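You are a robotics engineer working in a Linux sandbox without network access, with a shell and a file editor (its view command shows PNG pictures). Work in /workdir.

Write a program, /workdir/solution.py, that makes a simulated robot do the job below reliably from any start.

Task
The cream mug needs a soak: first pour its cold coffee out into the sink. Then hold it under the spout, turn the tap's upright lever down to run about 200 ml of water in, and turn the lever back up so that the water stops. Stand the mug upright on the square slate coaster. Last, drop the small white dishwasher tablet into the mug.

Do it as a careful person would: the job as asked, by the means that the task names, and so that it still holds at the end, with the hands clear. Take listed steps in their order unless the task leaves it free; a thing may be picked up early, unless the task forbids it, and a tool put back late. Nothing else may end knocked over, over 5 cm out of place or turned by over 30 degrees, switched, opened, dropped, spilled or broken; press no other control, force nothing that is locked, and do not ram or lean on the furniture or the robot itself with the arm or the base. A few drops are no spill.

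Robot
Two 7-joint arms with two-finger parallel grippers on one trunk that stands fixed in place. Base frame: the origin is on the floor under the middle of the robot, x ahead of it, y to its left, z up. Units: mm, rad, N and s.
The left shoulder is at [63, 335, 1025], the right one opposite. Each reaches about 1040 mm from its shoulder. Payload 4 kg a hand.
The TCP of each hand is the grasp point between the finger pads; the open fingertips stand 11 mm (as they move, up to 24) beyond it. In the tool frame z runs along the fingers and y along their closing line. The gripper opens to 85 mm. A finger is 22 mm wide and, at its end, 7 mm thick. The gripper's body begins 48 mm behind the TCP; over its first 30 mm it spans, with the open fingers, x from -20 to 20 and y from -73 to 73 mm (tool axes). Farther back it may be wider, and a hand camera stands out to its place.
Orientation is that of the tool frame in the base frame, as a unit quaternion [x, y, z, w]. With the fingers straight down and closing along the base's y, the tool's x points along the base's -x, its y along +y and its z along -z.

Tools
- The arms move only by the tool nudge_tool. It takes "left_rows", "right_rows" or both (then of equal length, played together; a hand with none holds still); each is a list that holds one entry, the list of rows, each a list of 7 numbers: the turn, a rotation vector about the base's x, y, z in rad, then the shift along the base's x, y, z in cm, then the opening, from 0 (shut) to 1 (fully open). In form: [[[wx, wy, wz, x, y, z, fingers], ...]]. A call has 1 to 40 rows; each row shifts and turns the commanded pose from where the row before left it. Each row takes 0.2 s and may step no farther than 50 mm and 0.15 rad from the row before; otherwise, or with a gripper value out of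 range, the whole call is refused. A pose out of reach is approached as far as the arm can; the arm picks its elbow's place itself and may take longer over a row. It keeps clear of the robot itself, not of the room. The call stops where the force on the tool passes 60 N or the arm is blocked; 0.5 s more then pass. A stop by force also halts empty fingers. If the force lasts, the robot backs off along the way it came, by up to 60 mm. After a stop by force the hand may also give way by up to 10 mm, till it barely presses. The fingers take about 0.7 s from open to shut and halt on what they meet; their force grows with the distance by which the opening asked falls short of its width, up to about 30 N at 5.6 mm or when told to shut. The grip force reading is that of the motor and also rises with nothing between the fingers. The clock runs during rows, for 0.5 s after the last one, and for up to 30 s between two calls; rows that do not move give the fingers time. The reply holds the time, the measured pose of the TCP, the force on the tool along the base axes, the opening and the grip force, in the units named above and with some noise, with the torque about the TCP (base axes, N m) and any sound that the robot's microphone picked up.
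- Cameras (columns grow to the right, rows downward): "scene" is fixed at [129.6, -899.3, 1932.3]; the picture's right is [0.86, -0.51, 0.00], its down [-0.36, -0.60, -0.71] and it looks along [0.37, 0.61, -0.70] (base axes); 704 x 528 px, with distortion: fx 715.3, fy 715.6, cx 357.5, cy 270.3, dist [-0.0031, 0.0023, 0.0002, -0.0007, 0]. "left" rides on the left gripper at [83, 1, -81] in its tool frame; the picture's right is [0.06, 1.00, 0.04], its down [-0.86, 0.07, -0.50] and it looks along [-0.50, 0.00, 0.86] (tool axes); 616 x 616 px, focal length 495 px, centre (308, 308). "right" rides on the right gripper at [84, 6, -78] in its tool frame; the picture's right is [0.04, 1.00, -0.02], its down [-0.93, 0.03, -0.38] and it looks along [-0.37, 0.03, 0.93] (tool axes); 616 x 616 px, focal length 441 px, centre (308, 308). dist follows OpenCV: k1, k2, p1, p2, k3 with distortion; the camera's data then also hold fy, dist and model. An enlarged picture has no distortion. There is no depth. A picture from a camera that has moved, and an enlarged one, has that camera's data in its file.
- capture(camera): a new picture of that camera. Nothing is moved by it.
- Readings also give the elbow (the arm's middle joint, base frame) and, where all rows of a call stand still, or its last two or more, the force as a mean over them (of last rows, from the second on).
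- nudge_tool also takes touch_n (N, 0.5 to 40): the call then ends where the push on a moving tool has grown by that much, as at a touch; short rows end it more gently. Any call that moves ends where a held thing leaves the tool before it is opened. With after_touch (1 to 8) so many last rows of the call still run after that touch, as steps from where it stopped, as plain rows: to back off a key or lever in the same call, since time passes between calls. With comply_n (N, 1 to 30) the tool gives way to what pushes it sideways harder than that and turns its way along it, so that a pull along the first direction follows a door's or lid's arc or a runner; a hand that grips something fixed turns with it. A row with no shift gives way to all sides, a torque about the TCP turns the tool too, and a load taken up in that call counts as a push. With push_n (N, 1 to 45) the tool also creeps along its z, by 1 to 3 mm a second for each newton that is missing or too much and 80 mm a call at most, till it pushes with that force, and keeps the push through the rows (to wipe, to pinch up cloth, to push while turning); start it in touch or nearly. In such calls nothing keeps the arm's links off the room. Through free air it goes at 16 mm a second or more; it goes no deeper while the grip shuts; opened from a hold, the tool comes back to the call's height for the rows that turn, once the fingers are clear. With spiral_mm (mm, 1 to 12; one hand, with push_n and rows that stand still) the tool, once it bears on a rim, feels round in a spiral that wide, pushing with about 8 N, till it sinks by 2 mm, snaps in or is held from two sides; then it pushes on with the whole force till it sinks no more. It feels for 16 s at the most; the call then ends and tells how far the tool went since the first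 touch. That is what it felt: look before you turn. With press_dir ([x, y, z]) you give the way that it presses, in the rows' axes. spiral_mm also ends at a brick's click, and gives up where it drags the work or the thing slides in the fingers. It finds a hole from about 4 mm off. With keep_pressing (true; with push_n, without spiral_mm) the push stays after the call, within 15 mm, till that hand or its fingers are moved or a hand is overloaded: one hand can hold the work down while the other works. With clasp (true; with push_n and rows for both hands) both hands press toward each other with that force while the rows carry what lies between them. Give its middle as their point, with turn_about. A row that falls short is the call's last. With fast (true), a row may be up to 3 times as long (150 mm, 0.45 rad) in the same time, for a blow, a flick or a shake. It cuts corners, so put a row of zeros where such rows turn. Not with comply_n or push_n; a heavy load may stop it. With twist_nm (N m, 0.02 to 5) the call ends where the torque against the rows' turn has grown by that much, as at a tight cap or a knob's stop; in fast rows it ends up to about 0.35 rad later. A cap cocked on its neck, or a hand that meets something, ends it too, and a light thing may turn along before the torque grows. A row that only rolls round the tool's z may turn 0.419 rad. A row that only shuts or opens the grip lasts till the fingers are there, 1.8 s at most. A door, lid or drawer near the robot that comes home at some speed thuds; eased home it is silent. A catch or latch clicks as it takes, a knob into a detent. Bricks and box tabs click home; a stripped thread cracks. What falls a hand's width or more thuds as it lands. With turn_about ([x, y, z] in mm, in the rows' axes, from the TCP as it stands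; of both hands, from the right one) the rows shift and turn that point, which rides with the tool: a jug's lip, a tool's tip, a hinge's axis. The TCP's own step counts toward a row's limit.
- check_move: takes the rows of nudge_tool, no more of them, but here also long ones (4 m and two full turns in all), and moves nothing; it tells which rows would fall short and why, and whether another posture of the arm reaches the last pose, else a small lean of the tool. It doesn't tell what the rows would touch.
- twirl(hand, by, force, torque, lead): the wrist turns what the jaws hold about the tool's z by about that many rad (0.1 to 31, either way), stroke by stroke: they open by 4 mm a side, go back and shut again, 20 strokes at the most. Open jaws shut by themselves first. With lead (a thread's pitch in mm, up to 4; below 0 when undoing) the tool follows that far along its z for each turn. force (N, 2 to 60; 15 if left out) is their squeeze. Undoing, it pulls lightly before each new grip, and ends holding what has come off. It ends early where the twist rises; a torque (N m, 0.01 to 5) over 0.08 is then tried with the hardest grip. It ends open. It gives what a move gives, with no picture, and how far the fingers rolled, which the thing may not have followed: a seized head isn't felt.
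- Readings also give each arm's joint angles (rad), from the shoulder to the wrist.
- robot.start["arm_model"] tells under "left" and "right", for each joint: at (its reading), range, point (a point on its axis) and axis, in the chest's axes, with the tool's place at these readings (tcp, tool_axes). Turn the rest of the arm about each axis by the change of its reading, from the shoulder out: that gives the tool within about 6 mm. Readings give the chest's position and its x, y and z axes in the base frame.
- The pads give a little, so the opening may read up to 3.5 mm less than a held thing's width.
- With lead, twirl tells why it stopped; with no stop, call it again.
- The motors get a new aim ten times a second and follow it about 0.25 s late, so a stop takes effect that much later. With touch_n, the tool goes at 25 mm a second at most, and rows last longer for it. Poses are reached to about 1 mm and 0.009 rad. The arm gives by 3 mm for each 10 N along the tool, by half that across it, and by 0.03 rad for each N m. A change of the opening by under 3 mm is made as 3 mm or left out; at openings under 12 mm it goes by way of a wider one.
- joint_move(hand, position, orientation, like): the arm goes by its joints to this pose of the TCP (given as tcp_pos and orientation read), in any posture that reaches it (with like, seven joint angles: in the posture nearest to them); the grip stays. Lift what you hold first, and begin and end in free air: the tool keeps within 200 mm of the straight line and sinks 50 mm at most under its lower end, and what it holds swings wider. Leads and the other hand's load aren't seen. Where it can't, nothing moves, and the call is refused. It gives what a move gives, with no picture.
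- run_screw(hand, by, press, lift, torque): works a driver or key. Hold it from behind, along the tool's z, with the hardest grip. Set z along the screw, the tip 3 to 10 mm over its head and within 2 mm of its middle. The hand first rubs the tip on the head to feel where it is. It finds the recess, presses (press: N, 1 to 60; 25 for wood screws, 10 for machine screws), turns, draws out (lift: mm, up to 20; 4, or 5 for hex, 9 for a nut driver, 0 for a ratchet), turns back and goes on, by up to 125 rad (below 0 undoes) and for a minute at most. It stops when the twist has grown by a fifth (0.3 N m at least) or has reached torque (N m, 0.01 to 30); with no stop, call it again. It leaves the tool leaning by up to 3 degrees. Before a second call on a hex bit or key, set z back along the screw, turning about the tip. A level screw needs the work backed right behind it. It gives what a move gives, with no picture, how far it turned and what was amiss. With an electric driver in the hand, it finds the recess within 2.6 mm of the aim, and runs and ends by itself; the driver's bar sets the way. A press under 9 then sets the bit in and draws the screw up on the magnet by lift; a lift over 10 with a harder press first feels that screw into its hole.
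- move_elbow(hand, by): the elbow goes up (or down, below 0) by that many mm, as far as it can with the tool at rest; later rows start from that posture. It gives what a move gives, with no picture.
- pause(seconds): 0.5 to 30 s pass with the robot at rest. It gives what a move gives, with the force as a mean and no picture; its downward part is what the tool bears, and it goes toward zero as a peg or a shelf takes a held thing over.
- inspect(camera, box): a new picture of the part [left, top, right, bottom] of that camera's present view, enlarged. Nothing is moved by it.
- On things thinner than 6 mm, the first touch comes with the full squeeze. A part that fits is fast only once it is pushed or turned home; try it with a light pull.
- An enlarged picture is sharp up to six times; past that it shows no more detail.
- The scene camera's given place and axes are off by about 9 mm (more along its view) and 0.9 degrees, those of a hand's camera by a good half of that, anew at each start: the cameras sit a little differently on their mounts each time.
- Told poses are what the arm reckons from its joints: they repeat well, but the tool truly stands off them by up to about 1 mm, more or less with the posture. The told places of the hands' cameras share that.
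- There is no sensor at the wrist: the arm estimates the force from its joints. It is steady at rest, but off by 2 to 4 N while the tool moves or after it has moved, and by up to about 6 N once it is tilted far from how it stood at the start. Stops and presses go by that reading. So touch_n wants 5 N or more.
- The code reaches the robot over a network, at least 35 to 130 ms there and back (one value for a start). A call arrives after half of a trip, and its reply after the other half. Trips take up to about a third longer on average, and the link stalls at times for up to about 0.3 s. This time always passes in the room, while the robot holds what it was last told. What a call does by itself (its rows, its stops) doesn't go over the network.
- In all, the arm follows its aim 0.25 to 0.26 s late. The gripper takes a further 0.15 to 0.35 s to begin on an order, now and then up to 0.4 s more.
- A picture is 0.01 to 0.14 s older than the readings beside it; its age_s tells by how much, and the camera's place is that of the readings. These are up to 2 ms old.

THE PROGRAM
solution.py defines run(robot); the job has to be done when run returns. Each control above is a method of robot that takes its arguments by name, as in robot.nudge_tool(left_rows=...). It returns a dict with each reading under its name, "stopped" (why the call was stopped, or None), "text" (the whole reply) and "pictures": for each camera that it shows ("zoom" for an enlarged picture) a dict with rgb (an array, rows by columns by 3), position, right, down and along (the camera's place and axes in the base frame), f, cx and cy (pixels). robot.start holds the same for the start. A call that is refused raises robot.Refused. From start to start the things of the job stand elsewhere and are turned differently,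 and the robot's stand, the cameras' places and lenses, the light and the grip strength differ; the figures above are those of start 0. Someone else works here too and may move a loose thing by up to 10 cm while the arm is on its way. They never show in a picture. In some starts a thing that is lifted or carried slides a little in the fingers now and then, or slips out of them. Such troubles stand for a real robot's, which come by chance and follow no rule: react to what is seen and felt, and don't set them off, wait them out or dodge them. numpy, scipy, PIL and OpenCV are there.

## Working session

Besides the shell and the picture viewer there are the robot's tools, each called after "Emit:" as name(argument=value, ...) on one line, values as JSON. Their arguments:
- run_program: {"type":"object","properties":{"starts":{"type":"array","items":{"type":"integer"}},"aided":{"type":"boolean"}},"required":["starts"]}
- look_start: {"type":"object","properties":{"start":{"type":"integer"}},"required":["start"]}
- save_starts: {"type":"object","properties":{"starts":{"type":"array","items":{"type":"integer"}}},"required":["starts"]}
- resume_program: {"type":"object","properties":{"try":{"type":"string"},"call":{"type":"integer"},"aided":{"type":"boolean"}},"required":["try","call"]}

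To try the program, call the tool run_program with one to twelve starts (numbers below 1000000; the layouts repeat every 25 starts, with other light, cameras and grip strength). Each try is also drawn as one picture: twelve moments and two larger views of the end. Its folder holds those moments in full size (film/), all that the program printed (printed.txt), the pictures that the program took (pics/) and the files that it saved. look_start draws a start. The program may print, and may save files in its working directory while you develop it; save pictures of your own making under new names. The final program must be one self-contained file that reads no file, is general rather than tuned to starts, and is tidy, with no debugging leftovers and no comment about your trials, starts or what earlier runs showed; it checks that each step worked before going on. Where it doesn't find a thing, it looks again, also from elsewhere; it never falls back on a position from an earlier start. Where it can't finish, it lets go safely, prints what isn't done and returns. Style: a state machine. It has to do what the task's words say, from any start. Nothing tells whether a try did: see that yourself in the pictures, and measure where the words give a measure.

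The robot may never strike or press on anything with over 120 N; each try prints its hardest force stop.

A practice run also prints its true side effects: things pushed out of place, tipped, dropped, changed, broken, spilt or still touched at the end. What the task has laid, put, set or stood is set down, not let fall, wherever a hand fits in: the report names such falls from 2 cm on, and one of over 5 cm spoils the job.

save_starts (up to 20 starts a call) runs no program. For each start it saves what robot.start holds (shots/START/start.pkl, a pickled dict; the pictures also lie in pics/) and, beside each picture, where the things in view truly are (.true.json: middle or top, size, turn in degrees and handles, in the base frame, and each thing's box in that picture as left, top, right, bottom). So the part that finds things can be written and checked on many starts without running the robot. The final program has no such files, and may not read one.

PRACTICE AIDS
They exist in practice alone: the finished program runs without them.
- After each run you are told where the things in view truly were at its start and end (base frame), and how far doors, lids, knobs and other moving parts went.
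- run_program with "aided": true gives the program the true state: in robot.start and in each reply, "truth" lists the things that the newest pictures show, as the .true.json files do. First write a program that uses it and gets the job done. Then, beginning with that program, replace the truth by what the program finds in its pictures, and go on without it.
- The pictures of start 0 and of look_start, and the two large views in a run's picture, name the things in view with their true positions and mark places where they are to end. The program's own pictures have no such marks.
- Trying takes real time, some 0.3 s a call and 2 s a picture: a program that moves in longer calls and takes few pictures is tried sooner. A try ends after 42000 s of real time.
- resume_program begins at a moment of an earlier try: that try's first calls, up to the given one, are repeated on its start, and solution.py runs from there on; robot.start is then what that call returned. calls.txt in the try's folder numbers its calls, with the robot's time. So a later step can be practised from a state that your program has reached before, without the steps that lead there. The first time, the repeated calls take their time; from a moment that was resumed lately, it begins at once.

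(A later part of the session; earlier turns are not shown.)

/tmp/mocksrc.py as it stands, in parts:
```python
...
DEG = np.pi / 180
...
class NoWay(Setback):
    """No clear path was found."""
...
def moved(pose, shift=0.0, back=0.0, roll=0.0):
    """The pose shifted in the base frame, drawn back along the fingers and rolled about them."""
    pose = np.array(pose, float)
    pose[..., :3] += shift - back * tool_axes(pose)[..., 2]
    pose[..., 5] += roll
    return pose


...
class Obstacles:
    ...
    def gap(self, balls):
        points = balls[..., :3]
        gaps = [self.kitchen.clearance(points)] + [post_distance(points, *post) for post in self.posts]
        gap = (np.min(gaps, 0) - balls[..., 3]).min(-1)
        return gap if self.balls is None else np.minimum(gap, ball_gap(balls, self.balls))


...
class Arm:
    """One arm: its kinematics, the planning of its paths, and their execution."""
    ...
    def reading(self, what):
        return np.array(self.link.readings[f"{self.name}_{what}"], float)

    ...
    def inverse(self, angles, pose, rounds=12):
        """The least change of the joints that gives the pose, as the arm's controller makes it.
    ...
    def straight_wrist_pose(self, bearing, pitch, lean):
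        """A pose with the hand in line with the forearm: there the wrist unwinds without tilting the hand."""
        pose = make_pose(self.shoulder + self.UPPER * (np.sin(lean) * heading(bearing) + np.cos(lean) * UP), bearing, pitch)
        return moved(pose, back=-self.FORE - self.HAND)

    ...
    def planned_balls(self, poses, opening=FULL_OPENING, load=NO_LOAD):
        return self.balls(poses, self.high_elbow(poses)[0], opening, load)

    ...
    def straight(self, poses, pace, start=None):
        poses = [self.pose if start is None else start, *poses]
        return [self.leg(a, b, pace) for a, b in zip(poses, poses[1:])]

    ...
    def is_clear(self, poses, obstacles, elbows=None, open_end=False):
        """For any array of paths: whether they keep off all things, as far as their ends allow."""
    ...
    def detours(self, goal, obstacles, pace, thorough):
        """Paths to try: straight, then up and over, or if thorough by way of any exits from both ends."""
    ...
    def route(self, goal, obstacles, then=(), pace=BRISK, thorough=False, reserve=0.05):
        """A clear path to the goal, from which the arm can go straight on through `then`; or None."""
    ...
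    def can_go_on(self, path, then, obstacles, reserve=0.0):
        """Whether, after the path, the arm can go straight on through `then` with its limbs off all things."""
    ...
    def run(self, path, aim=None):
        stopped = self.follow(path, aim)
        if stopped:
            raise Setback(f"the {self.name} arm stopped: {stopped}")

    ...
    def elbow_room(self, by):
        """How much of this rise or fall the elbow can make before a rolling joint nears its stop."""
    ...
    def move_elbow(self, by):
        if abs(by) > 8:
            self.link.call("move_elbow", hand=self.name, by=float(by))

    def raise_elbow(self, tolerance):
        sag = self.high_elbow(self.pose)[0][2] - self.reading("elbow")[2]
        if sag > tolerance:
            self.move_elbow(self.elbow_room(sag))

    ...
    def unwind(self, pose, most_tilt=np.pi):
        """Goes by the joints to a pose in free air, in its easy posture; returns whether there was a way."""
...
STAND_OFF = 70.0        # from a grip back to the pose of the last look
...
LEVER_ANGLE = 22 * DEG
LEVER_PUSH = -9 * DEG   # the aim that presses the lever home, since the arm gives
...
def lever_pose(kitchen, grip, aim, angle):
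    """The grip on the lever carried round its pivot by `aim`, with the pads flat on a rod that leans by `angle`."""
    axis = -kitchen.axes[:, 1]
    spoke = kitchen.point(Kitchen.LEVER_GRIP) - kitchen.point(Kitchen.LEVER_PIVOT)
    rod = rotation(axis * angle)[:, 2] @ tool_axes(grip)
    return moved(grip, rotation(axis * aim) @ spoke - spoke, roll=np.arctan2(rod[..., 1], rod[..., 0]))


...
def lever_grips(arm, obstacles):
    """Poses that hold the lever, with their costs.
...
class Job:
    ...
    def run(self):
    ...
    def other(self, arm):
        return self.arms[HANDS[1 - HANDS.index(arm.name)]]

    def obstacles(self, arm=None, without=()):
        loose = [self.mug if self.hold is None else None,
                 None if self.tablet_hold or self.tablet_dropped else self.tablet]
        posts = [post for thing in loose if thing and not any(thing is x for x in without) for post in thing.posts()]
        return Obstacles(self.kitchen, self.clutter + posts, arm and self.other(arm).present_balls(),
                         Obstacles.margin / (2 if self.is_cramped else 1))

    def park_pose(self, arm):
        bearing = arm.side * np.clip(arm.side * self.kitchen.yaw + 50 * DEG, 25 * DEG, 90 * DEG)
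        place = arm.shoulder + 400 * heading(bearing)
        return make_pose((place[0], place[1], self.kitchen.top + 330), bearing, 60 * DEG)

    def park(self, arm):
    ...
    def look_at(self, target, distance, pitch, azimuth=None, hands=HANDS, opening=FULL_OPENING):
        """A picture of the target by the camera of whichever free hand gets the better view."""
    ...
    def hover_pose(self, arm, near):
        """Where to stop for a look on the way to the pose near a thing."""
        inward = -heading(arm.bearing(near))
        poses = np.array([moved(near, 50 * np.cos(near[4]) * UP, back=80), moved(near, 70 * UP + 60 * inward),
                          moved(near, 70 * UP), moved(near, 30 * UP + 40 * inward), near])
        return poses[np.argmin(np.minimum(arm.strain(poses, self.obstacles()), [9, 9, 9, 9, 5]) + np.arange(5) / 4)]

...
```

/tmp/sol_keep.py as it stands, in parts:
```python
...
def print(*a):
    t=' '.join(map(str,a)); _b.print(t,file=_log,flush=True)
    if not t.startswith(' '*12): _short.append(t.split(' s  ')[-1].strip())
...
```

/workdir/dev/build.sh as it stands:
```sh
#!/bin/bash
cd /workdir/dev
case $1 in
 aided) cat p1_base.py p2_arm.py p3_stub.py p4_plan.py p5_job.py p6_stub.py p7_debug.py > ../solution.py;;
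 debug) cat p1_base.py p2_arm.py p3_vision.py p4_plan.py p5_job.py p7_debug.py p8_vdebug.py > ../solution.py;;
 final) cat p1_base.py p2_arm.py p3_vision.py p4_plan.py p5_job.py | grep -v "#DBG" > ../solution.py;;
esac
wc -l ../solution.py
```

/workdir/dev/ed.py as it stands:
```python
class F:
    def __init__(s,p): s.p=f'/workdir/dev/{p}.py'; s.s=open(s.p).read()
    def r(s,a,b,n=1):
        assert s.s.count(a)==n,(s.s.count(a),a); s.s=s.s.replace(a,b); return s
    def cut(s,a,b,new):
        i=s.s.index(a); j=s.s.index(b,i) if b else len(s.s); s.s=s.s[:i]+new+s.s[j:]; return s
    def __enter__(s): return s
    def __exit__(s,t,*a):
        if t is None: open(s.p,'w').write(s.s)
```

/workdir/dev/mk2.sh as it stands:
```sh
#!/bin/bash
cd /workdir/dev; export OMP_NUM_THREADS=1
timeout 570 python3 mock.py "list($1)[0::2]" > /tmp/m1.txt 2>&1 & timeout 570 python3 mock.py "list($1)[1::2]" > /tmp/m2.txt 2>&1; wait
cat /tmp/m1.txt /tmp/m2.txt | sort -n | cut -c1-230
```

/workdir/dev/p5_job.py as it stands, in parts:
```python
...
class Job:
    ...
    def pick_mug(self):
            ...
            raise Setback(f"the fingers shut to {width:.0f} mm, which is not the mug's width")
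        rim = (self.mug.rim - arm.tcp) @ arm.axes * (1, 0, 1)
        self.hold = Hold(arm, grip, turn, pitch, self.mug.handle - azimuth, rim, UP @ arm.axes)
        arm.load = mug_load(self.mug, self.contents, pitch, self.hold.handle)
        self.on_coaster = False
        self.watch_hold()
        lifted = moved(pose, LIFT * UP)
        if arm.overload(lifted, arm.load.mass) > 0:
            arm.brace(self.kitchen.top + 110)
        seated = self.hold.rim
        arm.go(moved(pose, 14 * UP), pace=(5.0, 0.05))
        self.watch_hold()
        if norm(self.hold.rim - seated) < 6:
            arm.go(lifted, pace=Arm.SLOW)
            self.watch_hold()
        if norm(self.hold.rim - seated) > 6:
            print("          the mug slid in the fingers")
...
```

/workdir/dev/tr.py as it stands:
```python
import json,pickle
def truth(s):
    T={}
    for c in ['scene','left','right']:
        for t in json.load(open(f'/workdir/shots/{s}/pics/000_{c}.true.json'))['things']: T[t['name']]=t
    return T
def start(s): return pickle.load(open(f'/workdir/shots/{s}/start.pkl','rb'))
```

```bash
cd /workdir/dev; cat >> a5.py <<'E'
a=J.arms['left']; ob=J.obstacles(a); g,c=lever_grips(a,J.obstacles()); grip=g[0]
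near=moved(grip,back=STAND_OFF); hov=J.hover_pose(a,near); then=(near,grip,lever_pose(k,grip,LEVER_ANGLE,LEVER_ANGLE),lever_pose(k,grip,LEVER_PUSH,0.))
print(a.reading('joint angles'))
n=0
for path in itertools.chain(a.detours(hov,ob,Arm.BRISK,0),a.detours(hov,ob,Arm.BRISK,1)):
    poses=np.vstack([a.pose,*path])
    if not a.is_clear(poses,ob): continue
    on=np.vstack([hov,*a.straight(then,Arm.BRISK,hov)]); q=a.reading('joint angles'); out=[]
    for i,p in enumerate(np.vstack([poses,on])):
        q2,e,err=a.inverse(q,p); s=np.abs(q2-q).max(); q=q2
        if i==len(poses): out.append(q.copy())
        if err>2.5 or s>.7 or np.abs(q).max()>2.9: break
    print(i-len(poses),round(err,1),round(s,2),q,out); n+=1
    if n>8: break
E
python3 a5.py | tail -10
```

```text
[-1.6 -0.1  0.   1.4 -0.   1.3  0. ]
9 0.1 0.02 [-2.9 -1.5 -1.7  0.4  0.1  1.2 -1.5] [array([-2.7, -1.4, -1.7,  0.4,  0.1,  1.5, -1.4])]
9 0.1 0.02 [-2.9 -1.5 -1.6  0.4  0.1  1.2 -1.5] [array([-2.7, -1.4, -1.6,  0.4,  0.1,  1.5, -1.4])]
9 0.1 0.02 [-2.9 -1.5 -1.6  0.4  0.   1.2 -1.5] [array([-2.7, -1.4, -1.6,  0.4,  0. ,  1.5, -1.4])]
9 0.1 0.02 [-2.9 -1.5 -1.4  0.4 -0.1  1.2 -1.5] [array([-2.7, -1.4, -1.4,  0.4, -0.1,  1.5, -1.4])]
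8 0.0 0.04 [-2.9 -1.4 -2.1  0.5  0.6  1.2 -1.6] [array([-2.8, -1.3, -2.1,  0.4,  0.6,  1.5, -1.5])]
17 0.0 0.08 [-0.   1.4 -0.4  0.3  2.   1.5 -1.7] [array([ 0.2,  1.3, -0.4,  0.4,  1.9,  1.8, -1.6])]
9 0.1 0.02 [-2.9 -1.5 -1.6  0.4  0.   1.2 -1.5] [array([-2.7, -1.4, -1.6,  0.4,  0. ,  1.5, -1.4])]
9 0.1 0.02 [-2.9 -1.5 -1.5  0.4 -0.1  1.2 -1.5] [array([-2.7, -1.4, -1.4,  0.4, -0.1,  1.5, -1.4])]
9 0.1 0.02 [-2.9 -1.5 -1.8  0.4  0.2  1.2 -1.5] [array([-2.7, -1.4, -1.8,  0.4,  0.2,  1.5, -1.5])]
```

```bash
cd /workdir/dev; cat > e1.py <<'E'
from ed import F
with F('p5_job') as f:
    f.r("            self.straighten(arm, 10 * DEG, np.pi)\n","            self.straighten(arm, arm.tcp)\n")
    f.cut("    def straighten(self","    def look_at(",'''    def holds_mug(self, arm):
        return self.hold is not None and self.hold.arm is arm

    def straighten(self, arm, toward):
        """Unwinds the joints where the hand is in line with the forearm, so that a held mug stays upright."""
        pitch, most_tilt = (self.hold.pitch, 16 * DEG) if self.holds_mug(arm) else (10 * DEG, np.pi)
        for bearing, lean in itertools.product((arm.bearing(toward), self.park_pose(arm)[3]), (0.25, -0.3)):
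            pose = arm.straight_wrist_pose(bearing, pitch, lean)
            if self.obstacles(arm).gap(arm.planned_balls(pose, load=arm.load)) > 50:
                path = arm.route(pose, self.obstacles(arm), pace=Arm.SMOOTH, thorough=True)
                if path is not None:
                    self.parked.discard(arm.name)
                    arm.run(path)
                    arm.raise_elbow(8)
                    arm.unwind(pose, most_tilt)
                    return
        if arm.reading("elbow")[2] > self.kitchen.top + 260:        # a lower elbow may free a joint from its stop
            arm.move_elbow(arm.elbow_room(-70))

    def prepare(self, arm, goal, attempt):
        """Readies the arm for a way to the goal; later attempts begin from other, unwound postures."""
        if attempt == 1 and not self.holds_mug(arm):
            self.park(arm)
        elif attempt:
            self.straighten(arm, arm.tcp if attempt == 1 else goal)
        arm.raise_elbow(10 if attempt else 70)

    def travel(self, options, aim, alone=True):
        """Takes the first of the options (arm, goal, poses to follow it, tag) with a clear way; returns its tag."""
        options = list(options)
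        for attempt in range(3):
            prepared = set()
            for rank, (arm, goal, then, tag) in enumerate(options if attempt else options[:4]):
                if arm not in prepared:
                    prepared.add(arm)
                    if alone:
                        self.park(self.other(arm))
                    self.prepare(arm, goal, attempt)
                pace, reserve = Arm.SMOOTH if arm.grip == 0 else Arm.BRISK, 0.2 if attempt else 0.5
                path = arm.route(goal, self.obstacles(arm), then, pace, False, reserve)
                if path is None and rank % 5 == 0:
                    path = arm.route(goal, self.obstacles(arm), then, pace, True, reserve)
                if path is not None:
                    self.parked.discard(arm.name)
                    self.is_cramped = False
                    arm.run(path)
                    arm.raise_elbow(70)
                    if not then or arm.can_go_on([], then, self.obstacles(arm)):
                        return tag
        raise NoWay(f"found no clear way {aim}")

''')
    f.r("self.kitchen.top + 330), bearing, 60 * DEG)","self.kitchen.top + 330), bearing, 80 * DEG)")
E
python3 e1.py; ./mk2.sh "range(25)"
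```

```text
0 yaw 1 t 241 cpu 13 picks 3 jm 4 br 0 M 3084 gap 27 short 0 water 182 right az 40 pitch 0   The job is done. []
1 yaw -1 t 255 cpu 11 picks 3 jm 4 br 1 M 3179 gap 26 short 0 water 182 right az 40 pitch 0   The job is done. []
2 yaw -2 t 264 cpu 16 picks 3 jm 4 br 0 M 3076 gap 28 short 0 water 200 right az 43 pitch 0   The job is done. []
3 yaw 6 t 229 cpu 9 picks 3 jm 4 br 0 M 3284 gap 27 short 0 water 200 right az 31 pitch 0   The job is done. []
4 yaw 2 t 298 cpu 16 picks 4 jm 5 br 0 M 3252 gap 27 short 0 water 182 right az 37 pitch 0   The job is done. []
5 yaw 40 t 294 cpu 14 picks 3 jm 5 br 1 M 3205 gap 19 short 0 water 200 left az 40 pitch 0  STAND The job is done. []
6 yaw 43 t 257 cpu 8 picks 3 jm 4 br 0 M 2883 gap 28 short 2 water 201 left az 40 pitch 0  STAND The job is done. []
7 yaw 47 t 329 cpu 11 picks 4 jm 5 br 1 M 2953 gap 16 short 0 water 200 left az 34 pitch 0  STAND The job is done. []
8 yaw 7 t 234 cpu 11 picks 3 jm 5 br 0 M 3272 gap 4 short 0 water 182 right az 31 pitch 0   The job is done. []
9 yaw 43 t 278 cpu 10 picks 3 jm 4 br 0 M 2894 gap 24 short 0 water 201 left az 40 pitch 0  STAND The job is done. []
10 yaw -2 t 292 cpu 16 picks 4 jm 4 br 0 M 3026 gap 27 short 0 water 200 right az 43 pitch 0   The job is done. []
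11 yaw 49 t 316 cpu 16 picks 3 jm 6 br 1 M 2746 gap 25 short 1 water 202 left az 43 pitch 0  STAND The job is done. []
12 yaw -38 t 271 cpu 13 picks 3 jm 5 br 1 M 2490 gap 28 short 0 water 201 right az 43 pitch 0  STAND The job is done. []
13 yaw -5 t 285 cpu 17 picks 3 jm 6 br 1 M 3057 gap -12 short 0 water 200 right az 43 pitch 0   The job is done. []
14 yaw 1 t 273 cpu 14 picks 3 jm 6 br 0 M 3104 gap 17 short 0 water 200 right az 40 pitch 0   The job is done. []
15 yaw 6 t 245 cpu 7 picks 3 jm 4 br 0 M 3260 gap 27 short 0 water 200 right az 31 pitch 0   The job is done. []
16 yaw 41 t 293 cpu 11 picks 3 jm 5 br 0 M 2982 gap 24 short 0 water 200 left az 34 pitch 10  STAND The job is done. []
17 yaw 1 t 243 cpu 13 picks 3 jm 3 br 0 M 3240 gap 22 short 0 water 182 right az 37 pitch 0   The job is done. []
18 yaw 5 t 265 cpu 13 picks 3 jm 4 br 1 M 3223 gap -16 short 0 water 200 right az 34 pitch 0   The job is done. []
19 yaw 3 t 317 cpu 22 picks 4 jm 6 br 0 M 3098 gap 14 short 0 water 182 right az 43 pitch 0   The job is done. []
20 yaw -7 t 255 cpu 11 picks 3 jm 5 br 0 M 2932 gap 22 short 0 water 182 right az 46 pitch 0   The job is done. []
21 yaw 5 t 284 cpu 21 picks 4 jm 5 br 0 M 3124 gap 5 short 0 water 182 right az 40 pitch 0   The job is done. []
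22 yaw 1 t 318 cpu 19 picks 4 jm 5 br 0 M 3021 gap 26 short 0 water 182 right az 43 pitch 0   The job is done. []
23 yaw 52 t 293 cpu 15 picks 3 jm 4 br 0 M 2600 gap 8 short 0 water 201 left az 43 pitch 5  STAND The job is done. ['found no clear way over the mug']
24 yaw 43 t 298 cpu 11 picks 3 jm 4 br 0 M 3125 gap 24 short 0 water 200 left az 34 pitch 0  STAND The job is done. []
```

```bash
cd /workdir/dev; sed -i 's/arm.brace(self.kitchen.top + 110)/arm.brace(self.kitchen.top + 150)/' p5_job.py; ./mk2.sh "[8,13,18,21]"; python3 mock.py "[23]" | grep -A14 "PICK_TABLET" | cut -c1-170 | head -30
```

```text
8 yaw 7 t 234 cpu 11 picks 3 jm 5 br 0 M 3272 gap 4 short 0 water 182 right az 31 pitch 0   The job is done. []
13 yaw -5 t 285 cpu 17 picks 3 jm 6 br 1 M 3057 gap 17 short 0 water 200 right az 43 pitch 0   The job is done. []
18 yaw 5 t 266 cpu 13 picks 3 jm 4 br 1 M 3223 gap 18 short 0 water 200 right az 34 pitch 0   The job is done. []
21 yaw 5 t 284 cpu 21 picks 4 jm 5 br 0 M 3124 gap 5 short 0 water 182 right az 40 pitch 0   The job is done. []
 232.5 s  PICK_TABLET
            to the tablet: left #0/6 at [-149. -392.  170.] az 46 pitch 90 err 0.1 q [-0.3  0.3 -0.1  1.4  0.   1.4 -1.5]
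 246.4 s  DROP_TABLET
          found no clear way over the mug
 259.3 s  RECOVER
 259.3 s  DROP_TABLET
            over the mug: left #5/10 at [ 226. -347.  157.] az 3 pitch 55 err 0.1 q [-0.5  0.7  0.1  0.9  0.2  0.9 -0.5]
 282.2 s  CHECK_MUG
            to a viewpoint: left #0/11 at [ 158. -325.  159.] az -17 pitch 50 err 0.0 q [-0.7  0.5 -0.1  1.4  0.1  0.5 -0.1]
The job is done.

23 yaw 52 t 293 cpu 17 picks 3 jm 4 br 0 M 2600 gap 8 short 0 water 201 left az 43 pitch 5  STAND The job is done. ['found no clear way over the mug']
```

```bash
cd /workdir/dev; ./build.sh debug
```

```text
2506 ../solution.py
```

Emit:
run_program(starts=[115,116,117,118,119,120])

```text
start 115: the program ran to its end; ended at 343 s after 146 calls; force stops 0; side effects: none; picture: runs/022_start115/film.png
truly, at the start (base frame, mm): mug middle [563.0, -206.0, 964.0], turned -35.0 degrees; sink bowl middle [768.0, 95.0, 759.0], turned -84.0 degrees; slate coaster middle [830.0, -343.0, 920.0], turned 87.0 degrees; dishwasher tablet middle [644.0, -437.0, 925.0], turned 107.0 degrees
truly, at the end (base frame, mm): mug middle [844.0, -353.0, 970.0], turned -38.0 degrees; sink bowl middle [768.0, 95.0, 759.0], turned -84.0 degrees; slate coaster middle [830.0, -342.0, 920.0], turned 87.0 degrees; dishwasher tablet tray middle [600.0, -715.0, 927.0], turned -97.0 degrees
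truly, parts that move: soap pump slides from 0 (shut) to 14 (open) mm: -0 at the start, -0 to -0 on the way, -0 at the end; tap spout turns from 0 (shut) to 60 (open) degrees: 0 at the start, 0 to 0 on the way, -0 at the end; kettle lid turns from 0 (shut) to 82 (open) degrees: -0 at the start, -0 to -0 on the way, -0 at the end; dishwasher program dial turns from 0 (shut) to 240 (open) degrees: 0 at the start, 0 to 0 on the way, 0 at the end; tap lever turns from 0 (shut) to 40 (open) degrees: 0 at the start, 0 to 13.5 on the way, 0 at the end; kettle switch turns from 0 (shut) to 14 (open) degrees: -0 at the start, -0 to -0 on the way, -0 at the end
343s SURVEY; PICK_MUG; CARRY_MUG; POUR; CARRY_MUG; FILL; the mug holds 0 ml; the mug holds 221 ml; CARRY_MUG; SET_DOWN; PICK_MUG; CARRY_MUG; SET_DOWN; CHECK_MUG; PICK_TABLET; DROP_TABLET; CHECK_MUG; The job is done.

start 116: the program ran to its end; ended at 488 s after 225 calls; force stops 0; side effects: coaster was pushed out of place; picture: runs/022_start116/film.png
truly, at the start (base frame, mm): mug middle [786.0, -28.0, 948.0], turned 119.0 degrees; sink bowl middle [619.0, 435.0, 742.0], turned -49.0 degrees; slate coaster middle [873.0, 173.0, 903.0], turned -174.0 degrees; dishwasher tablet middle [904.0, 46.0, 908.0], turned -89.0 degrees
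truly, at the end (base frame, mm): mug middle [966.0, 125.0, 954.0], turned 64.0 degrees; sink bowl middle [619.0, 435.0, 742.0], turned -49.0 degrees; slate coaster middle [960.0, 111.0, 903.0], turned -175.0 degrees; soap pump middle [419.0, 822.0, 1084.0], slid to -0.0 (shut 0.0, open 14.0); saucepan lid middle [-1.0, 1070.0, 1016.0], turned -49.0 degrees; saucepan middle [54.0, 1008.0, 949.0], turned -49.0 degrees
truly, parts that move: soap pump slides from 0 (shut) to 14 (open) mm: -0 at the start, -0 to -0 on the way, -0 at the end; tap spout turns from 0 (shut) to 60 (open) degrees: 0 at the start, 0 to 0 on the way, 0 at the end; kettle lid turns from 0 (shut) to 82 (open) degrees: -0 at the start, -0 to -0 on the way, -0 at the end; tap lever turns from 0 (shut) to 40 (open) degrees: 0 at the start, 0 to 13.8 on the way, 0.2 at the end; dishwasher power button slides from 0 (shut) to 2 (open) mm: -0 at the start, -0 to -0 on the way, -0 at the end; dishwasher program dial turns from 0 (shut) to 240 (open) degrees: 0 at the start, 0 to 0 on the way, 0 at the end; dishwasher start button slides from 0 (shut) to 2 (open) mm: -0 at the start, -0 to -0 on the way, -0 at the end; kettle switch turns from 0 (shut) to 14 (open) degrees: -0 at the start, -0 to -0 on the way, -0 at the end
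488s SURVEY; PICK_MUG; the mug slid in the fingers; PICK_MUG; CARRY_MUG; POUR; CARRY_MUG; SET_DOWN; FILL_STANDING; the hands can't reach spout and lever at once, so the mug stands under the spout; the mug holds 157 ml; FILL_STANDING; the hands can't reach spout and lever at once, so the mug stands under the spout; the mug holds 196 ml; PICK_MUG; CARRY_MUG; SET_DOWN; things are not where they were seen before; SET_DOWN; things are not where they were seen before; SET_DOWN; the left arm stopped: the hand fell short of its aim; RECOVER; CARRY_MUG; SET_DOWN; PICK_MUG; CARRY_MUG; SET_DOWN; CHECK_MUG; PICK_TABLET; DROP_TABLET; CHECK_MUG; The job is done.

start 117: the program ran to its end; ended at 327 s after 144 calls; force stops 0; side effects: none; picture: runs/022_start117/film.png
truly, at the start (base frame, mm): mug middle [566.0, -257.0, 927.0], turned 34.0 degrees; sink bowl middle [777.0, 76.0, 728.0], turned -89.0 degrees; slate coaster middle [889.0, -359.0, 884.0], turned 119.0 degrees; dishwasher tablet middle [539.0, -529.0, 889.0], turned -171.0 degrees
truly, at the end (base frame, mm): mug middle [905.0, -359.0, 933.0], turned 3.0 degrees; sink bowl middle [777.0, 76.0, 728.0], turned -89.0 degrees; slate coaster middle [889.0, -359.0, 884.0], turned 119.0 degrees; dishwasher tablet tray middle [562.0, -692.0, 891.0], turned -75.0 degrees
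truly, parts that move: tap spout turns from 0 (shut) to 60 (open) degrees: 0 at the start, 0 to 0 on the way, 0 at the end; dishwasher power button slides from 0 (shut) to 2 (open) mm: -0 at the start, -0 to -0 on the way, -0 at the end; dishwasher program dial turns from 0 (shut) to 240 (open) degrees: 0 at the start, 0 to 0 on the way, 0 at the end; tap lever turns from 0 (shut) to 40 (open) degrees: 0 at the start, 0 to 13.6 on the way, 0.1 at the end; soap pump slides from 0 (shut) to 14 (open) mm: -0 at the start, -0 to -0 on the way, -0 at the end; kettle lid turns from 0 (shut) to 82 (open) degrees: -0 at the start, -0 to -0 on the way, -0 at the end; kettle switch turns from 0 (shut) to 14 (open) degrees: -0 at the start, -0 to -0 on the way, -0 at the end
327s SURVEY; PICK_MUG; CARRY_MUG; POUR; CARRY_MUG; FILL; the mug holds 0 ml; the mug holds 202 ml; CARRY_MUG; SET_DOWN; PICK_MUG; CARRY_MUG; SET_DOWN; CHECK_MUG; PICK_TABLET; DROP_TABLET; CHECK_MUG; The job is done.

start 118: the program ran to its end; ended at 292 s after 140 calls; force stops 0; side effects: none; picture: runs/022_start118/film.png
truly, at the start (base frame, mm): mug middle [692.0, -454.0, 973.0], turned -162.0 degrees; sink bowl middle [758.0, 64.0, 764.0], turned -85.0 degrees; slate coaster middle [753.0, -251.0, 928.0], turned -54.0 degrees; dishwasher tablet middle [537.0, -261.0, 933.0], turned 34.0 degrees
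truly, at the end (base frame, mm): mug middle [754.0, -267.0, 979.0], turned -82.0 degrees; sink bowl middle [758.0, 64.0, 764.0], turned -85.0 degrees; slate coaster middle [753.0, -251.0, 928.0], turned -54.0 degrees
truly, parts that move: tap spout turns from 0 (shut) to 60 (open) degrees: 0 at the start, 0 to 0 on the way, 0 at the end; kettle lid turns from 0 (shut) to 82 (open) degrees: -0 at the start, -0 to -0 on the way, -0 at the end; kettle switch turns from 0 (shut) to 14 (open) degrees: -0 at the start, -0 to -0 on the way, -0 at the end; tap lever turns from 0 (shut) to 40 (open) degrees: 0 at the start, 0 to 13.7 on the way, 0 at the end
292s SURVEY; PICK_MUG; CARRY_MUG; POUR; CARRY_MUG; SET_DOWN; PICK_MUG; CARRY_MUG; FILL; the mug holds 0 ml; the mug holds 198 ml; CARRY_MUG; SET_DOWN; CHECK_MUG; PICK_TABLET; DROP_TABLET; CHECK_MUG; The job is done.

start 119: the program ran to its end; ended at 585 s after 242 calls; force stops 0; side effects: mug tipped; spilled 8 ml or g; mug was dropped, not set down; something was spilt; picture: runs/022_start119/film.png
truly, at the start (base frame, mm): mug middle [603.0, -405.0, 938.0], turned 79.0 degrees; sink bowl middle [735.0, 14.0, 737.0], turned -87.0 degrees; slate coaster middle [790.0, -301.0, 894.0], turned -61.0 degrees; dishwasher tablet middle [488.0, -468.0, 899.0], turned 63.0 degrees; tap spout middle [887.0, 21.0, 1157.0], turned to 0.0 degrees (shut 0.0, open 60.0); dishwasher tablet tray middle [546.0, -768.0, 901.0], turned -104.0 degrees
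truly, at the end (base frame, mm): mug middle [797.0, -61.0, 756.0], turned -12.0 degrees; sink bowl middle [735.0, 14.0, 737.0], turned -87.0 degrees; slate coaster middle [790.0, -301.0, 894.0], turned -61.0 degrees; dishwasher tablet middle [488.0, -468.0, 899.0], turned 63.0 degrees
truly, parts that move: tap spout turns from 0 (shut) to 60 (open) degrees: 0 at the start, 0 to 0 on the way, 0 at the end; soap pump slides from 0 (shut) to 14 (open) mm: -0 at the start, -0 to -0 on the way, -0 at the end; tap lever turns from 0 (shut) to 40 (open) degrees: 0 at the start, 0 to 14.4 on the way, 0 at the end
585s SURVEY; PICK_MUG; CARRY_MUG; POUR; CARRY_MUG; SET_DOWN; PICK_MUG; CARRY_MUG; FILL; the left arm stopped: stopped in row 5 (left hand): the held thing left the tool; the commanded pose is now the measured one; RECOVER; PICK_MUG; the mug is not as it was seen before; PICK_MUG; the mug is not as it was seen before; PICK_MUG; the mug is not as it was seen before; PICK_MUG; CARRY_MUG; FILL; the mug holds 0 ml; the mug holds 203 ml; CARRY_MUG; SET_DOWN; PICK_MUG; CARRY_MUG; SET_DOWN; the right arm stopped: stopped in row 4 (right hand): the held thing left the tool; the commanded pose is now the measured one; RECOVER; the mug is not to be seen; RECOVER; the mug is not to be seen; RECOVER; the mug is not to be seen; Not done: standing the mug on the coaster; dropping the tablet in

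start 120: the program ran to its end; ended at 323 s after 141 calls; force stops 0; side effects: none; picture: runs/022_start120/film.png
truly, at the start (base frame, mm): mug middle [619.0, -308.0, 941.0], turned -49.0 degrees; sink bowl middle [760.0, -66.0, 739.0], turned -97.0 degrees; slate coaster middle [732.0, -446.0, 897.0], turned -135.0 degrees; dishwasher tablet middle [665.0, -583.0, 902.0], turned 107.0 degrees; dishwasher power button middle [421.0, -474.0, 758.0], slid to -0.0 (shut 0.0, open 2.0); dishwasher program dial middle [406.0, -532.0, 764.0], turned to 0.0 degrees (shut 0.0, open 240.0)
truly, at the end (base frame, mm): mug middle [744.0, -459.0, 947.0], turned -49.0 degrees; sink bowl middle [760.0, -66.0, 739.0], turned -97.0 degrees; slate coaster middle [732.0, -446.0, 897.0], turned -135.0 degrees; dishwasher tablet tray middle [446.0, -823.0, 904.0], turned -80.0 degrees
truly, parts that move: dishwasher power button slides from 0 (shut) to 2 (open) mm: -0 at the start, -0 to -0 on the way, -0 at the end; dishwasher program dial turns from 0 (shut) to 240 (open) degrees: 0 at the start, 0 to 0 on the way, 0 at the end; tap spout turns from 0 (shut) to 60 (open) degrees: 0 at the start, 0 to 0 on the way, -0 at the end; tap lever turns from 0 (shut) to 40 (open) degrees: 0 at the start, 0 to 14.4 on the way, 0.1 at the end; soap pump slides from 0 (shut) to 14 (open) mm: -0 at the start, -0 to -0 on the way, -0 at the end; kettle lid turns from 0 (shut) to 82 (open) degrees: -0 at the start, -0 to -0 on the way, -0 at the end; kettle switch turns from 0 (shut) to 14 (open) degrees: -0 at the start, -0 to -0 on the way, -0 at the end
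323s SURVEY; PICK_MUG; CARRY_MUG; POUR; CARRY_MUG; FILL; the mug holds 0 ml; the mug holds 206 ml; CARRY_MUG; SET_DOWN; PICK_MUG; CARRY_MUG; SET_DOWN; CHECK_MUG; PICK_TABLET; DROP_TABLET; CHECK_MUG; The job is done.
```

```bash
cd /workdir/runs; grep -v "snap\|swing" 022_start116/log.txt | sed -n '/196 ml/,$p' | cut -c1-190; echo;  grep -v "snap\|swing\|coaster\|tablet" 022_start119/log.txt | sed -n '10,$p' | cut -c1-170 | head -100
```

```text
          the mug holds 196 ml
 280.7 s  PICK_MUG
            to the mug: left #0/12 at [-58.  -1.  38.] az -1 pitch 45 err 1.7 q [-0.4  0.6 -0.9  2.1  1.6  1.1 -2.2]
               . mug True [(23, 0.77, array([  50.,   -0., -170.])), (3, 0.5, array([  22.,    2., -170.]))]
               . mug True [(20, 0.79, array([  48.,   -1., -167.])), (-4, 0.36, array([  30.,   -9., -171.]))]
               . inside 0.89 0.86 [1.2 0.3 1.9] [ 0.  -0.3] 187 0.03
               . inside 0.88 0.85 [-0.1 -0.6 -0.1] [-0.1 -0.2] 187 0.02
               . inside 0.86 0.85 [-0.   0.5 -0.1] [-0. -0.] 187 0.06
 310.5 s  CARRY_MUG
               . inside 0.87 0.86 [-0.4 -0.1 -0.5] [-0.1 -0.1] 188 0.07
 310.5 s  SET_DOWN
               . coaster True [(14, 1.0, array([  17., -361.,    6.])), (14, 1.0, array([  17., -361.,    6.])), (-13, 0.14, array([ -25., -362.,    6.]))]
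               . tablet True [(14, 0.68, array([ -45., -478.,   16.])), (11, 0.63, array([ -46., -480.,   26.])), (-5, 0.3, array([ -43., -482.,   36.]))]
            to stand the mug down: left #0/7 at [  17. -359.  122.] az -51 pitch 44 err 12.3 q [-0.2  1.  -1.1  1.   1.3  0.8 -0.7]
               . coaster True [(-4, 0.4, array([  33., -391.,    6.])), (-4, 0.33, array([  44., -349.,    6.])), (-7, 0.27, array([  23., -384.,    6.]))]
               . coaster False [(10, 0.9, array([  44., -399.,    6.])), (0, 0.0, array([  24., -763.,    6.])), (-1, 0.51, array([  99., -534.,    6.]))]
               . tablet True [(37, 0.81, array([ -44., -478.,   16.])), (9, 0.53, array([ -44., -478.,   26.])), (-3, 0.4, array([ -39., -473.,   35.]))]
          things are not where they were seen before
 325.1 s  SET_DOWN
               . coaster True [(9, 0.9, array([  43., -399.,    6.])), (6, 0.8, array([  47., -399.,    6.])), (-5, 0.33, array([  42., -354.,    6.]))]
               . tablet True [(16, 0.72, array([ -45., -478.,   16.])), (13, 0.66, array([ -46., -480.,   26.])), (-5, 0.3, array([ -43., -482.,   36.]))]
            to stand the mug down: left #0/25 at [-243. -400.  113.] az -121 pitch 44 err 9.5 q [ 0.   0.9 -0.5  1.  -0.4  1.   1.3]
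               . coaster True [(-14, 0.11, array([  77., -410.,    6.])), (-15, 0.09, array([  11., -393.,    6.])), (-16, 0.06, array([  36., -386.,    6.]))]
               . coaster False [(7, 0.81, array([  39., -465.,    6.])), (-2, 0.26, array([-236., -761.,    6.])), (-2, 0.19, array([-229., -766.,    6.]))]
               . tablet True [(15, 0.7, array([ -45., -479.,   16.])), (12, 0.64, array([ -46., -481.,   26.])), (-3, 0.33, array([ -42., -473.,   36.]))]
          things are not where they were seen before
 337.3 s  SET_DOWN
               . coaster True [(7, 0.83, array([  39., -465.,    6.])), (7, 0.81, array([  39., -465.,    6.])), (-8, 0.31, array([  14., -446.,    6.]))]
               . tablet True [(15, 0.7, array([ -45., -479.,   16.])), (12, 0.65, array([ -46., -481.,   26.])), (-3, 0.33, array([ -42., -473.,   36.]))]
            to stand the mug down: left #0/25 at [-243. -468.  113.] az -111 pitch 44 err 9.3 q [ 0.2  0.9 -0.4  0.8 -0.4  0.9  1.1]
               . coaster True [(7, 0.81, array([  40., -465.,    6.])), (7, 0.81, array([  39., -465.,    6.])), (-8, 0.29, array([  14., -446.,    6.]))]
               . tablet True [(15, 0.7, array([ -45., -479.,   16.])), (12, 0.64, array([ -46., -481.,   26.])), (-3, 0.33, array([ -42., -473.,   36.]))]
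               . inside 0.86 0.71 [  3.6   0.5 -43.8] [ 0.6 -0.5] 194 0.23
          the left arm stopped: the hand fell short of its aim
 345.4 s  RECOVER
 345.4 s  CARRY_MUG
               . inside 0.86 0.71 [ 0.1 -0.3  0.3] [0.2 0. ] 194 0.24
 345.4 s  SET_DOWN
               . coaster True [(7, 0.81, array([  39., -465.,    6.])), (7, 0.81, array([  39., -465.,    6.])), (-8, 0.29, array([  14., -446.,    6.]))]
               . tablet True [(15, 0.7, array([ -45., -479.,   16.])), (12, 0.64, array([ -46., -481.,   26.])), (-2, 0.35, array([ -35., -472.,   36.]))]
            to stand the mug down: left #0/25 at [-248. -470.  136.] az -111 pitch 44 err 11.7 q [ 0.2  1.  -0.3  0.7 -0.4  1.   1. ]
               . coaster True [(7, 0.81, array([  39., -465.,    6.])), (7, 0.81, array([  39., -465.,    6.])), (-6, 0.35, array([  13., -445.,    6.]))]
               . tablet True [(15, 0.7, array([ -45., -479.,   16.])), (12, 0.65, array([ -46., -481.,   26.])), (-2, 0.35, array([ -35., -472.,   36.]))]
               . inside 0.86 0.7 [-0.  -0.1 -0.2] [-0.1  0.1] 194 0.25
            !! 355.4 nudge_tool stopped in row 11 (left hand): the force on the tool changed by as much as was asked; the commanded pose now lies on the row's line, as far along as the tool 
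               . mug True [(22, 0.83, array([-246., -470.,    2.])), (-7, 0.28, array([-249., -448.,   -0.]))]
 358.3 s  PICK_MUG
            to the mug: left #0/12 at [-367. -397.  156.] az -31 pitch 20 err 1.3 q [-1.6 -0.9 -2.2  1.4  0.7  0.7 -1.7]
               . mug True [(31, 0.87, array([-244., -471.,    1.])), (-18, 0.21, array([-226., -488.,    0.]))]
               . mug True [(30, 0.86, array([-245., -471.,    2.])), (-15, 0.24, array([-223., -475.,    1.]))]
               . inside 0.92 0.82 [ 0.8 -0.1  3. ] [-0.5  0. ] 193 0.23
               . inside 0.91 0.82 [ 0.1  0.2 -0.2] [-0.1  0.1] 194 0.22
               . inside 0.92 0.82 [-0.  -0.1  0.5] [0.1 0.1] 194 0.22
 397.6 s  CARRY_MUG
               . inside 0.92 0.82 [-0.  -0.  -0.5] [-0.1 -0.1] 193 0.22
 397.6 s  SET_DOWN
               . coaster True [(7, 0.83, array([  40., -465.,    6.])), (7, 0.81, array([  39., -465.,    6.])), (-8, 0.29, array([  14., -446.,    6.]))]
               . tablet True [(16, 0.71, array([ -45., -479.,   16.])), (13, 0.65, array([ -46., -481.,   26.])), (-3, 0.33, array([ -42., -473.,   36.]))]
            to stand the mug down: left #0/25 at [  12. -423.   99.] az -51 pitch 20 err 1.5 q [-2.6 -1.  -2.5  1.3  0.6 -0.4 -1.1]
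               . coaster True [(4, 0.77, array([  42., -464.,    6.])), (3, 0.74, array([  42., -464.,    6.])), (-1, 0.49, array([  20., -445.,    6.]))]
               . tablet True [(17, 0.74, array([ -45., -479.,   16.])), (12, 0.64, array([ -46., -482.,   26.])), (-3, 0.35, array([ -42., -473.,   36.]))]
               . inside 0.93 0.83 [-0.3  0.8  0.2] [ 0.  -0.1] 194 0.24
            !! 422.0 nudge_tool stopped in row 11 (left hand): the force on the tool changed by as much as was asked; the commanded pose now lies on the row's line, as far along as the tool 
 425.6 s  CHECK_MUG
            to a viewpoint: left #0/20 at [  -5. -375.  196.] az -55 pitch 50 err 0.9 q [ 0.2  0.8 -0.2  0.7  0.2  0.9 -0. ]
               . mug True [(25, 0.9, array([  39., -465.,    6.])), (-6, 0.34, array([  53., -479.,    6.]))]
               . coaster True [(6, 0.91, array([  41., -464.,    6.])), (-2, 0.38, array([  34., -468.,    6.])), (-3, 0.36, array([  25., -489.,    6.]))]
               . inside 0.92 0.8 [ 0.4 -0.3  1.9] [-0.  0.] 195 0.26
 442.5 s  PICK_TABLET
            to the tablet: left #0/3 at [-125. -405.  168.] az -41 pitch 45 err 1.0 q [ 0.6  0.7  0.1  1.   0.4  0.7 -0.7]
               . tablet True [(17, 0.81, array([ -43., -478.,   16.])), (5, 0.53, array([ -43., -477.,   36.])), (4, 0.49, array([ -48., -479.,   26.]))]
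               . tablet True [(20, 0.88, array([ -42., -478.,   16.])), (4, 0.5, array([ -47., -480.,   26.])), (4, 0.49, array([ -49., -471.,   36.]))]
 456.4 s  DROP_TABLET
            over the mug: left #0/10 at [  35. -458.  170.] az -55 pitch 35 err 0.9 q [ 0.2  1.  -0.2  0.6  0.3  0.6 -0.1]
               . mug True [(26, 0.83, array([  39., -464.,    6.])), (-19, 0.13, array([  50., -490.,    5.]))]
 469.9 s  CHECK_MUG
            to a viewpoint: left #0/20 at [  -5. -374.  198.] az -55 pitch 50 err 1.5 q [ 0.1  0.8 -0.3  0.7  0.3  1.  -0.1]
               . mug True [(25, 0.9, array([  40., -465.,    6.])), (1, 0.46, array([  40., -448.,    6.]))]
               . inside 0.92 0.8 [ 0.5 -0.4  1.8] [-0.  0.] 219 0.25
The job is done.
               . kitchen [618.5 434.9 895.7] 41.377734049256944 1.007849123716386

               . mug False [(99, 0.88, array([-159., -440.,    3.])), (5, 0.34, array([-280., -718.,    0.]))]
  57.2 s  PICK_MUG
            to the mug: right #0/12 at [-259. -549.  159.] az 47 pitch 20 err 1.1 q [-1.   0.7  0.   1.6 -1.1  1.6  2.3]
               . mug True [(31, 0.87, array([-159., -439.,    1.])), (-25, 0.12, array([-168., -416.,   -0.]))]
               . mug True [(32, 0.89, array([-159., -440.,    2.])), (-20, 0.18, array([-126., -424.,    0.]))]
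               . inside 0.91 0.92 [ 0.1 -0.4  1.5] [0.2 0.4] 77 0.99
               . inside 0.9 0.92 [-0.   0.3 -0.1] [-0.2  0. ] 76 0.98
               . inside 0.9 0.92 [ 0.1 -0.   0.1] [0.1 0. ] 77 0.99
  89.2 s  CARRY_MUG
               . inside 0.9 0.91 [ 0.1  0.  -0.4] [-0.1  0. ] 77 0.98
  89.2 s  POUR
            over the bowl: right #0/40 at [-51.  12.  64.] az 42 pitch 20 err 1.9 q [ 0.6  0.8  0.3  1.9 -2.5  0.9  2.6]
               . inside 0.83 0.63 [  1.5  -0.3 -18.9] [ 0.9 -0.4] 0 0.05
 124.7 s  CARRY_MUG
               . inside 0.89 0.64 [-1.1  0.3  0.1] [ 0.1 -1.7] 0 -0.04
 124.7 s  SET_DOWN
            to stand the mug down: right #0/25 at [-67. 269. 114.] az 27 pitch 18 err 0.4 q [ 1.5  1.1  1.1  1.4 -2.5  0.3  1.6]
               . inside 0.89 0.63 [ 0.7  0.3 -7.8] [-0.4 -1.3] 0 0.04
            !! 156.3 nudge_tool stopped in row 11 (right hand): the force on the tool changed by as much as was asked; the commanded pose now lies on the row's line, as f
               . mug True [(29, 0.85, array([-65., 271.,   1.])), (-13, 0.27, array([-87., 249.,   2.]))]
 159.0 s  PICK_MUG
            to the mug: left #0/12 at [-186.  209.  187.] az 27 pitch 30 err 1.2 q [-1.5 -0.6 -1.8  2.   0.6  0.5 -1.5]
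               . mug True [(30, 0.87, array([-64., 270.,   0.])), (-7, 0.36, array([-94., 242.,   0.]))]
               . mug True [(28, 0.85, array([-64., 270.,   0.])), (-15, 0.23, array([-49., 271.,  -0.]))]
               . inside 0.91 0.72 [0.  0.1 1. ] [-0.1 -0.3] 5 0.09
               . inside 0.91 0.72 [-0.2  0.3 -0.1] [-0.  -0.1] 6 0.09
               . inside 0.9 0.73 [-0.1 -0.3 -0.1] [ 0. -0.] 5 0.1
 202.7 s  CARRY_MUG
               . inside 0.91 0.73 [ 0.  -0.  -0.2] [-0.  0.] 5 0.1
 202.7 s  FILL
            !! 212.1 nudge_tool stopped in row 5 (left hand): the held thing left the tool; the commanded pose is now the measured one
          the left arm stopped: stopped in row 5 (left hand): the held thing left the tool; the commanded pose is now the measured one
 212.1 s  RECOVER
               . mug False [(25, 0.78, array([-93., 254.,   0.])), (25, 0.78, array([-93., 254.,   0.]))]
 225.2 s  PICK_MUG
            to the mug: left #0/12 at [-173.  129.  158.] az 57 pitch 20 err 0.6 q [ 0.8  0.8 -0.3  1.3  1.2  1.8 -2.3]
               . mug True [(31, 0.88, array([-91., 252.,   1.])), (-30, 0.04, array([-128.,  290.,    0.]))]
          the mug is not as it was seen before
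 235.0 s  PICK_MUG
            to the mug: left #0/12 at [-213.  189.  188.] az 27 pitch 30 err 1.3 q [ 0.3  0.4 -0.7  2.   1.4  1.4 -2.2]
               . mug True [(31, 0.87, array([-91., 251.,   0.])), (-11, 0.3, array([-127.,  234.,    0.]))]
               . mug True [(9, 0.57, array([-50., 280.,   1.])), (-9, 0.32, array([-80., 243.,   1.]))]
          the mug is not as it was seen before
 257.5 s  PICK_MUG
            to the mug: left #0/12 at [-165.  353.  186.] az -33 pitch 30 err 1.3 q [ 0.1  0.2  0.8  2.2 -1.5  1.   2.2]
               . mug True [(31, 0.88, array([-44., 282.,   0.])), (-17, 0.22, array([-82., 292.,   0.]))]
          the mug is not as it was seen before
 270.4 s  PICK_MUG
            to the mug: left #0/12 at [-165.  220.  187.] az 27 pitch 30 err 1.1 q [ 0.3  0.3 -0.5  2.   1.4  1.2 -2.1]
               . mug True [(31, 0.88, array([-44., 282.,   1.])), (-19, 0.19, array([-15., 310.,  -0.]))]
               . mug True [(27, 0.84, array([-44., 282.,   1.])), (-18, 0.2, array([-14., 304.,   0.]))]
               . inside 0.91 0.72 [0.3 0.1 1.1] [-0.  -0.3] 4 0.09
               . inside 0.91 0.73 [-0.4 -0.2  0.1] [ 0.1 -0.1] 4 0.08
               . inside 0.91 0.72 [ 0.1  0.2 -0.1] [-0.1 -0. ] 3 0.09
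 297.8 s  CARRY_MUG
               . inside 0.91 0.72 [-0.3 -0.  -0.4] [-0.  -0.1] 2 0.08
 297.8 s  FILL
            under the spout: left #0/29 at [32.  4. 19.] az -17 pitch 29 err 1.0 q [ 0.2  0.9 -0.5  1.6  2.3  0.7 -2.2]
               . inside 0.92 0.79 [ 0.6 -0.2 -0.5] [0.2 0.2] 4 0.01
          the mug holds 0 ml
            to the lever: right #0/13 at [ 116. -174.  190.] az 43 pitch 0 err 0.8 q [-0.5  1.2 -1.1  1.3 -1.5  0.4  2.6]
               . inside 0.91 0.78 [ 0.  -0.  -0.1] [ 0.1 -0. ] 5 0.02
               . inside 0.87 0.85 [ 0.1 -0.  -0. ] [0.2 0.2] 10 -0.16
               . inside 0.89 0.78 [-0.3  0.1  0.2] [-0.6 -0.7] 64 0.21
               . inside 0.88 0.79 [ 0.1 -0.   0.1] [0.1 0.3] 98 0.21
            flow 96 swept 2.127
               . inside 0.91 0.85 [-0.   0.2  0.1] [ 0.2 -0.5] 203 0.16
          the mug holds 203 ml
               . lever turn 0.6
               . inside 0.91 0.85 [-0.  -0.1  0. ] [ 0.  -0.2] 203 0.15
 349.2 s  CARRY_MUG
               . inside 0.92 0.85 [-0.  -0.  -0.1] [ 0. -0.] 203 0.16
 349.2 s  SET_DOWN
            to stand the mug down: left #0/25 at [-68. 269. 105.] az 17 pitch 29 err 1.3 q [ 0.1  0.5 -0.5  2.1  2.   0.9 -2.4]
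               . inside 0.91 0.84 [-0.  -0.5 -0.1] [0.4 0.6] 202 0.23
            !! 378.8 nudge_tool stopped in row 9 (left hand): the force on the tool changed by as much as was asked; the commanded pose now lies on the row's line, as far
               . mug True [(28, 0.85, array([-63., 270.,   0.])), (-11, 0.28, array([-82., 251.,  -1.]))]
 382.0 s  PICK_MUG
            to the mug: right #0/12 at [-180.  181.  157.] az 37 pitch 20 err 1.2 q [ 1.5  0.7  0.9  1.9  0.4 -0.5 -0.8]
               . mug True [(32, 0.88, array([-64., 271.,   1.])), (-11, 0.3, array([-90., 242.,   0.]))]
               . mug True [(31, 0.88, array([-64., 271.,   1.])), (-9, 0.31, array([-96., 242.,  -1.]))]
               . inside 0.91 0.8 [ 0.1 -0.5  1.5] [ 0.6 -0.1] 202 0.14
               . inside 0.9 0.79 [-0.   0.2 -0.4] [-0.1  0.1] 202 0.14
               . inside 0.9 0.8 [0.1 0.3 0.2] [-0.   0.1] 203 0.14
 418.0 s  CARRY_MUG
               . inside 0.9 0.8 [-0.3 -0.1  0.3] [ 0.1 -0. ] 203 0.14
 418.0 s  SET_DOWN
            !! 429.0 nudge_tool heard: thud
            !! 429.0 nudge_tool stopped in row 4 (right hand): the held thing left the tool; the commanded pose is now the measured one
          the right arm stopped: stopped in row 4 (right hand): the held thing left the tool; the commanded pose is now the measured one
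 429.0 s  RECOVER
               . mug False [(0, 0.0, array([-318., -900.,    0.])), (0, 0.0, array([-312., -900.,    0.]))]
            to a viewpoint: right #0/20 at [-185. -386.  338.] az 12 pitch 40 err 0.5 q [-0.5 -0.  -0.1  1.7 -0.6  0.8  0.9]
            to a viewpoint: right #0/20 at [-218. -329.  349.] az -2 pitch 60 err 1.2 q [-0.3  0.  -0.3  1.4  0.   1.2 -0. ]
            to a viewpoint: right #0/20 at [-184. -510.  363.] az -21 pitch 50 err 1.0 q [-0.4  0.1 -0.2  1.4  0.   1.  -0. ]
               . mug False [(6, 0.32, array([-111.,   56., -170.])), (2, 0.4, array([-220., -758.,   -0.]))]
            to a viewpoint: right #0/20 at [ -44. -340.  263.] az -21 pitch 40 err 0.7 q [ 0.   0.3 -0.2  1.5  0.8  0.7 -1. ]
            to a viewpoint: right #0/20 at [-248. -563.  284.] az 7 pitch 50 err 0.5 q [-1.2  0.1 -0.5  1.6 -0.5  1.   1.1]
            to a viewpoint: right #0/20 at [-192. -246.  285.] az -28 pitch 50 err 1.2 q [-0.3  0.3 -1.   1.5  0.9  1.3 -1.3]
               . mug False [(1, 0.13, array([-115.,  225.,   -0.])), (0, 0.03, array([-210.,  312.,    0.]))]
```

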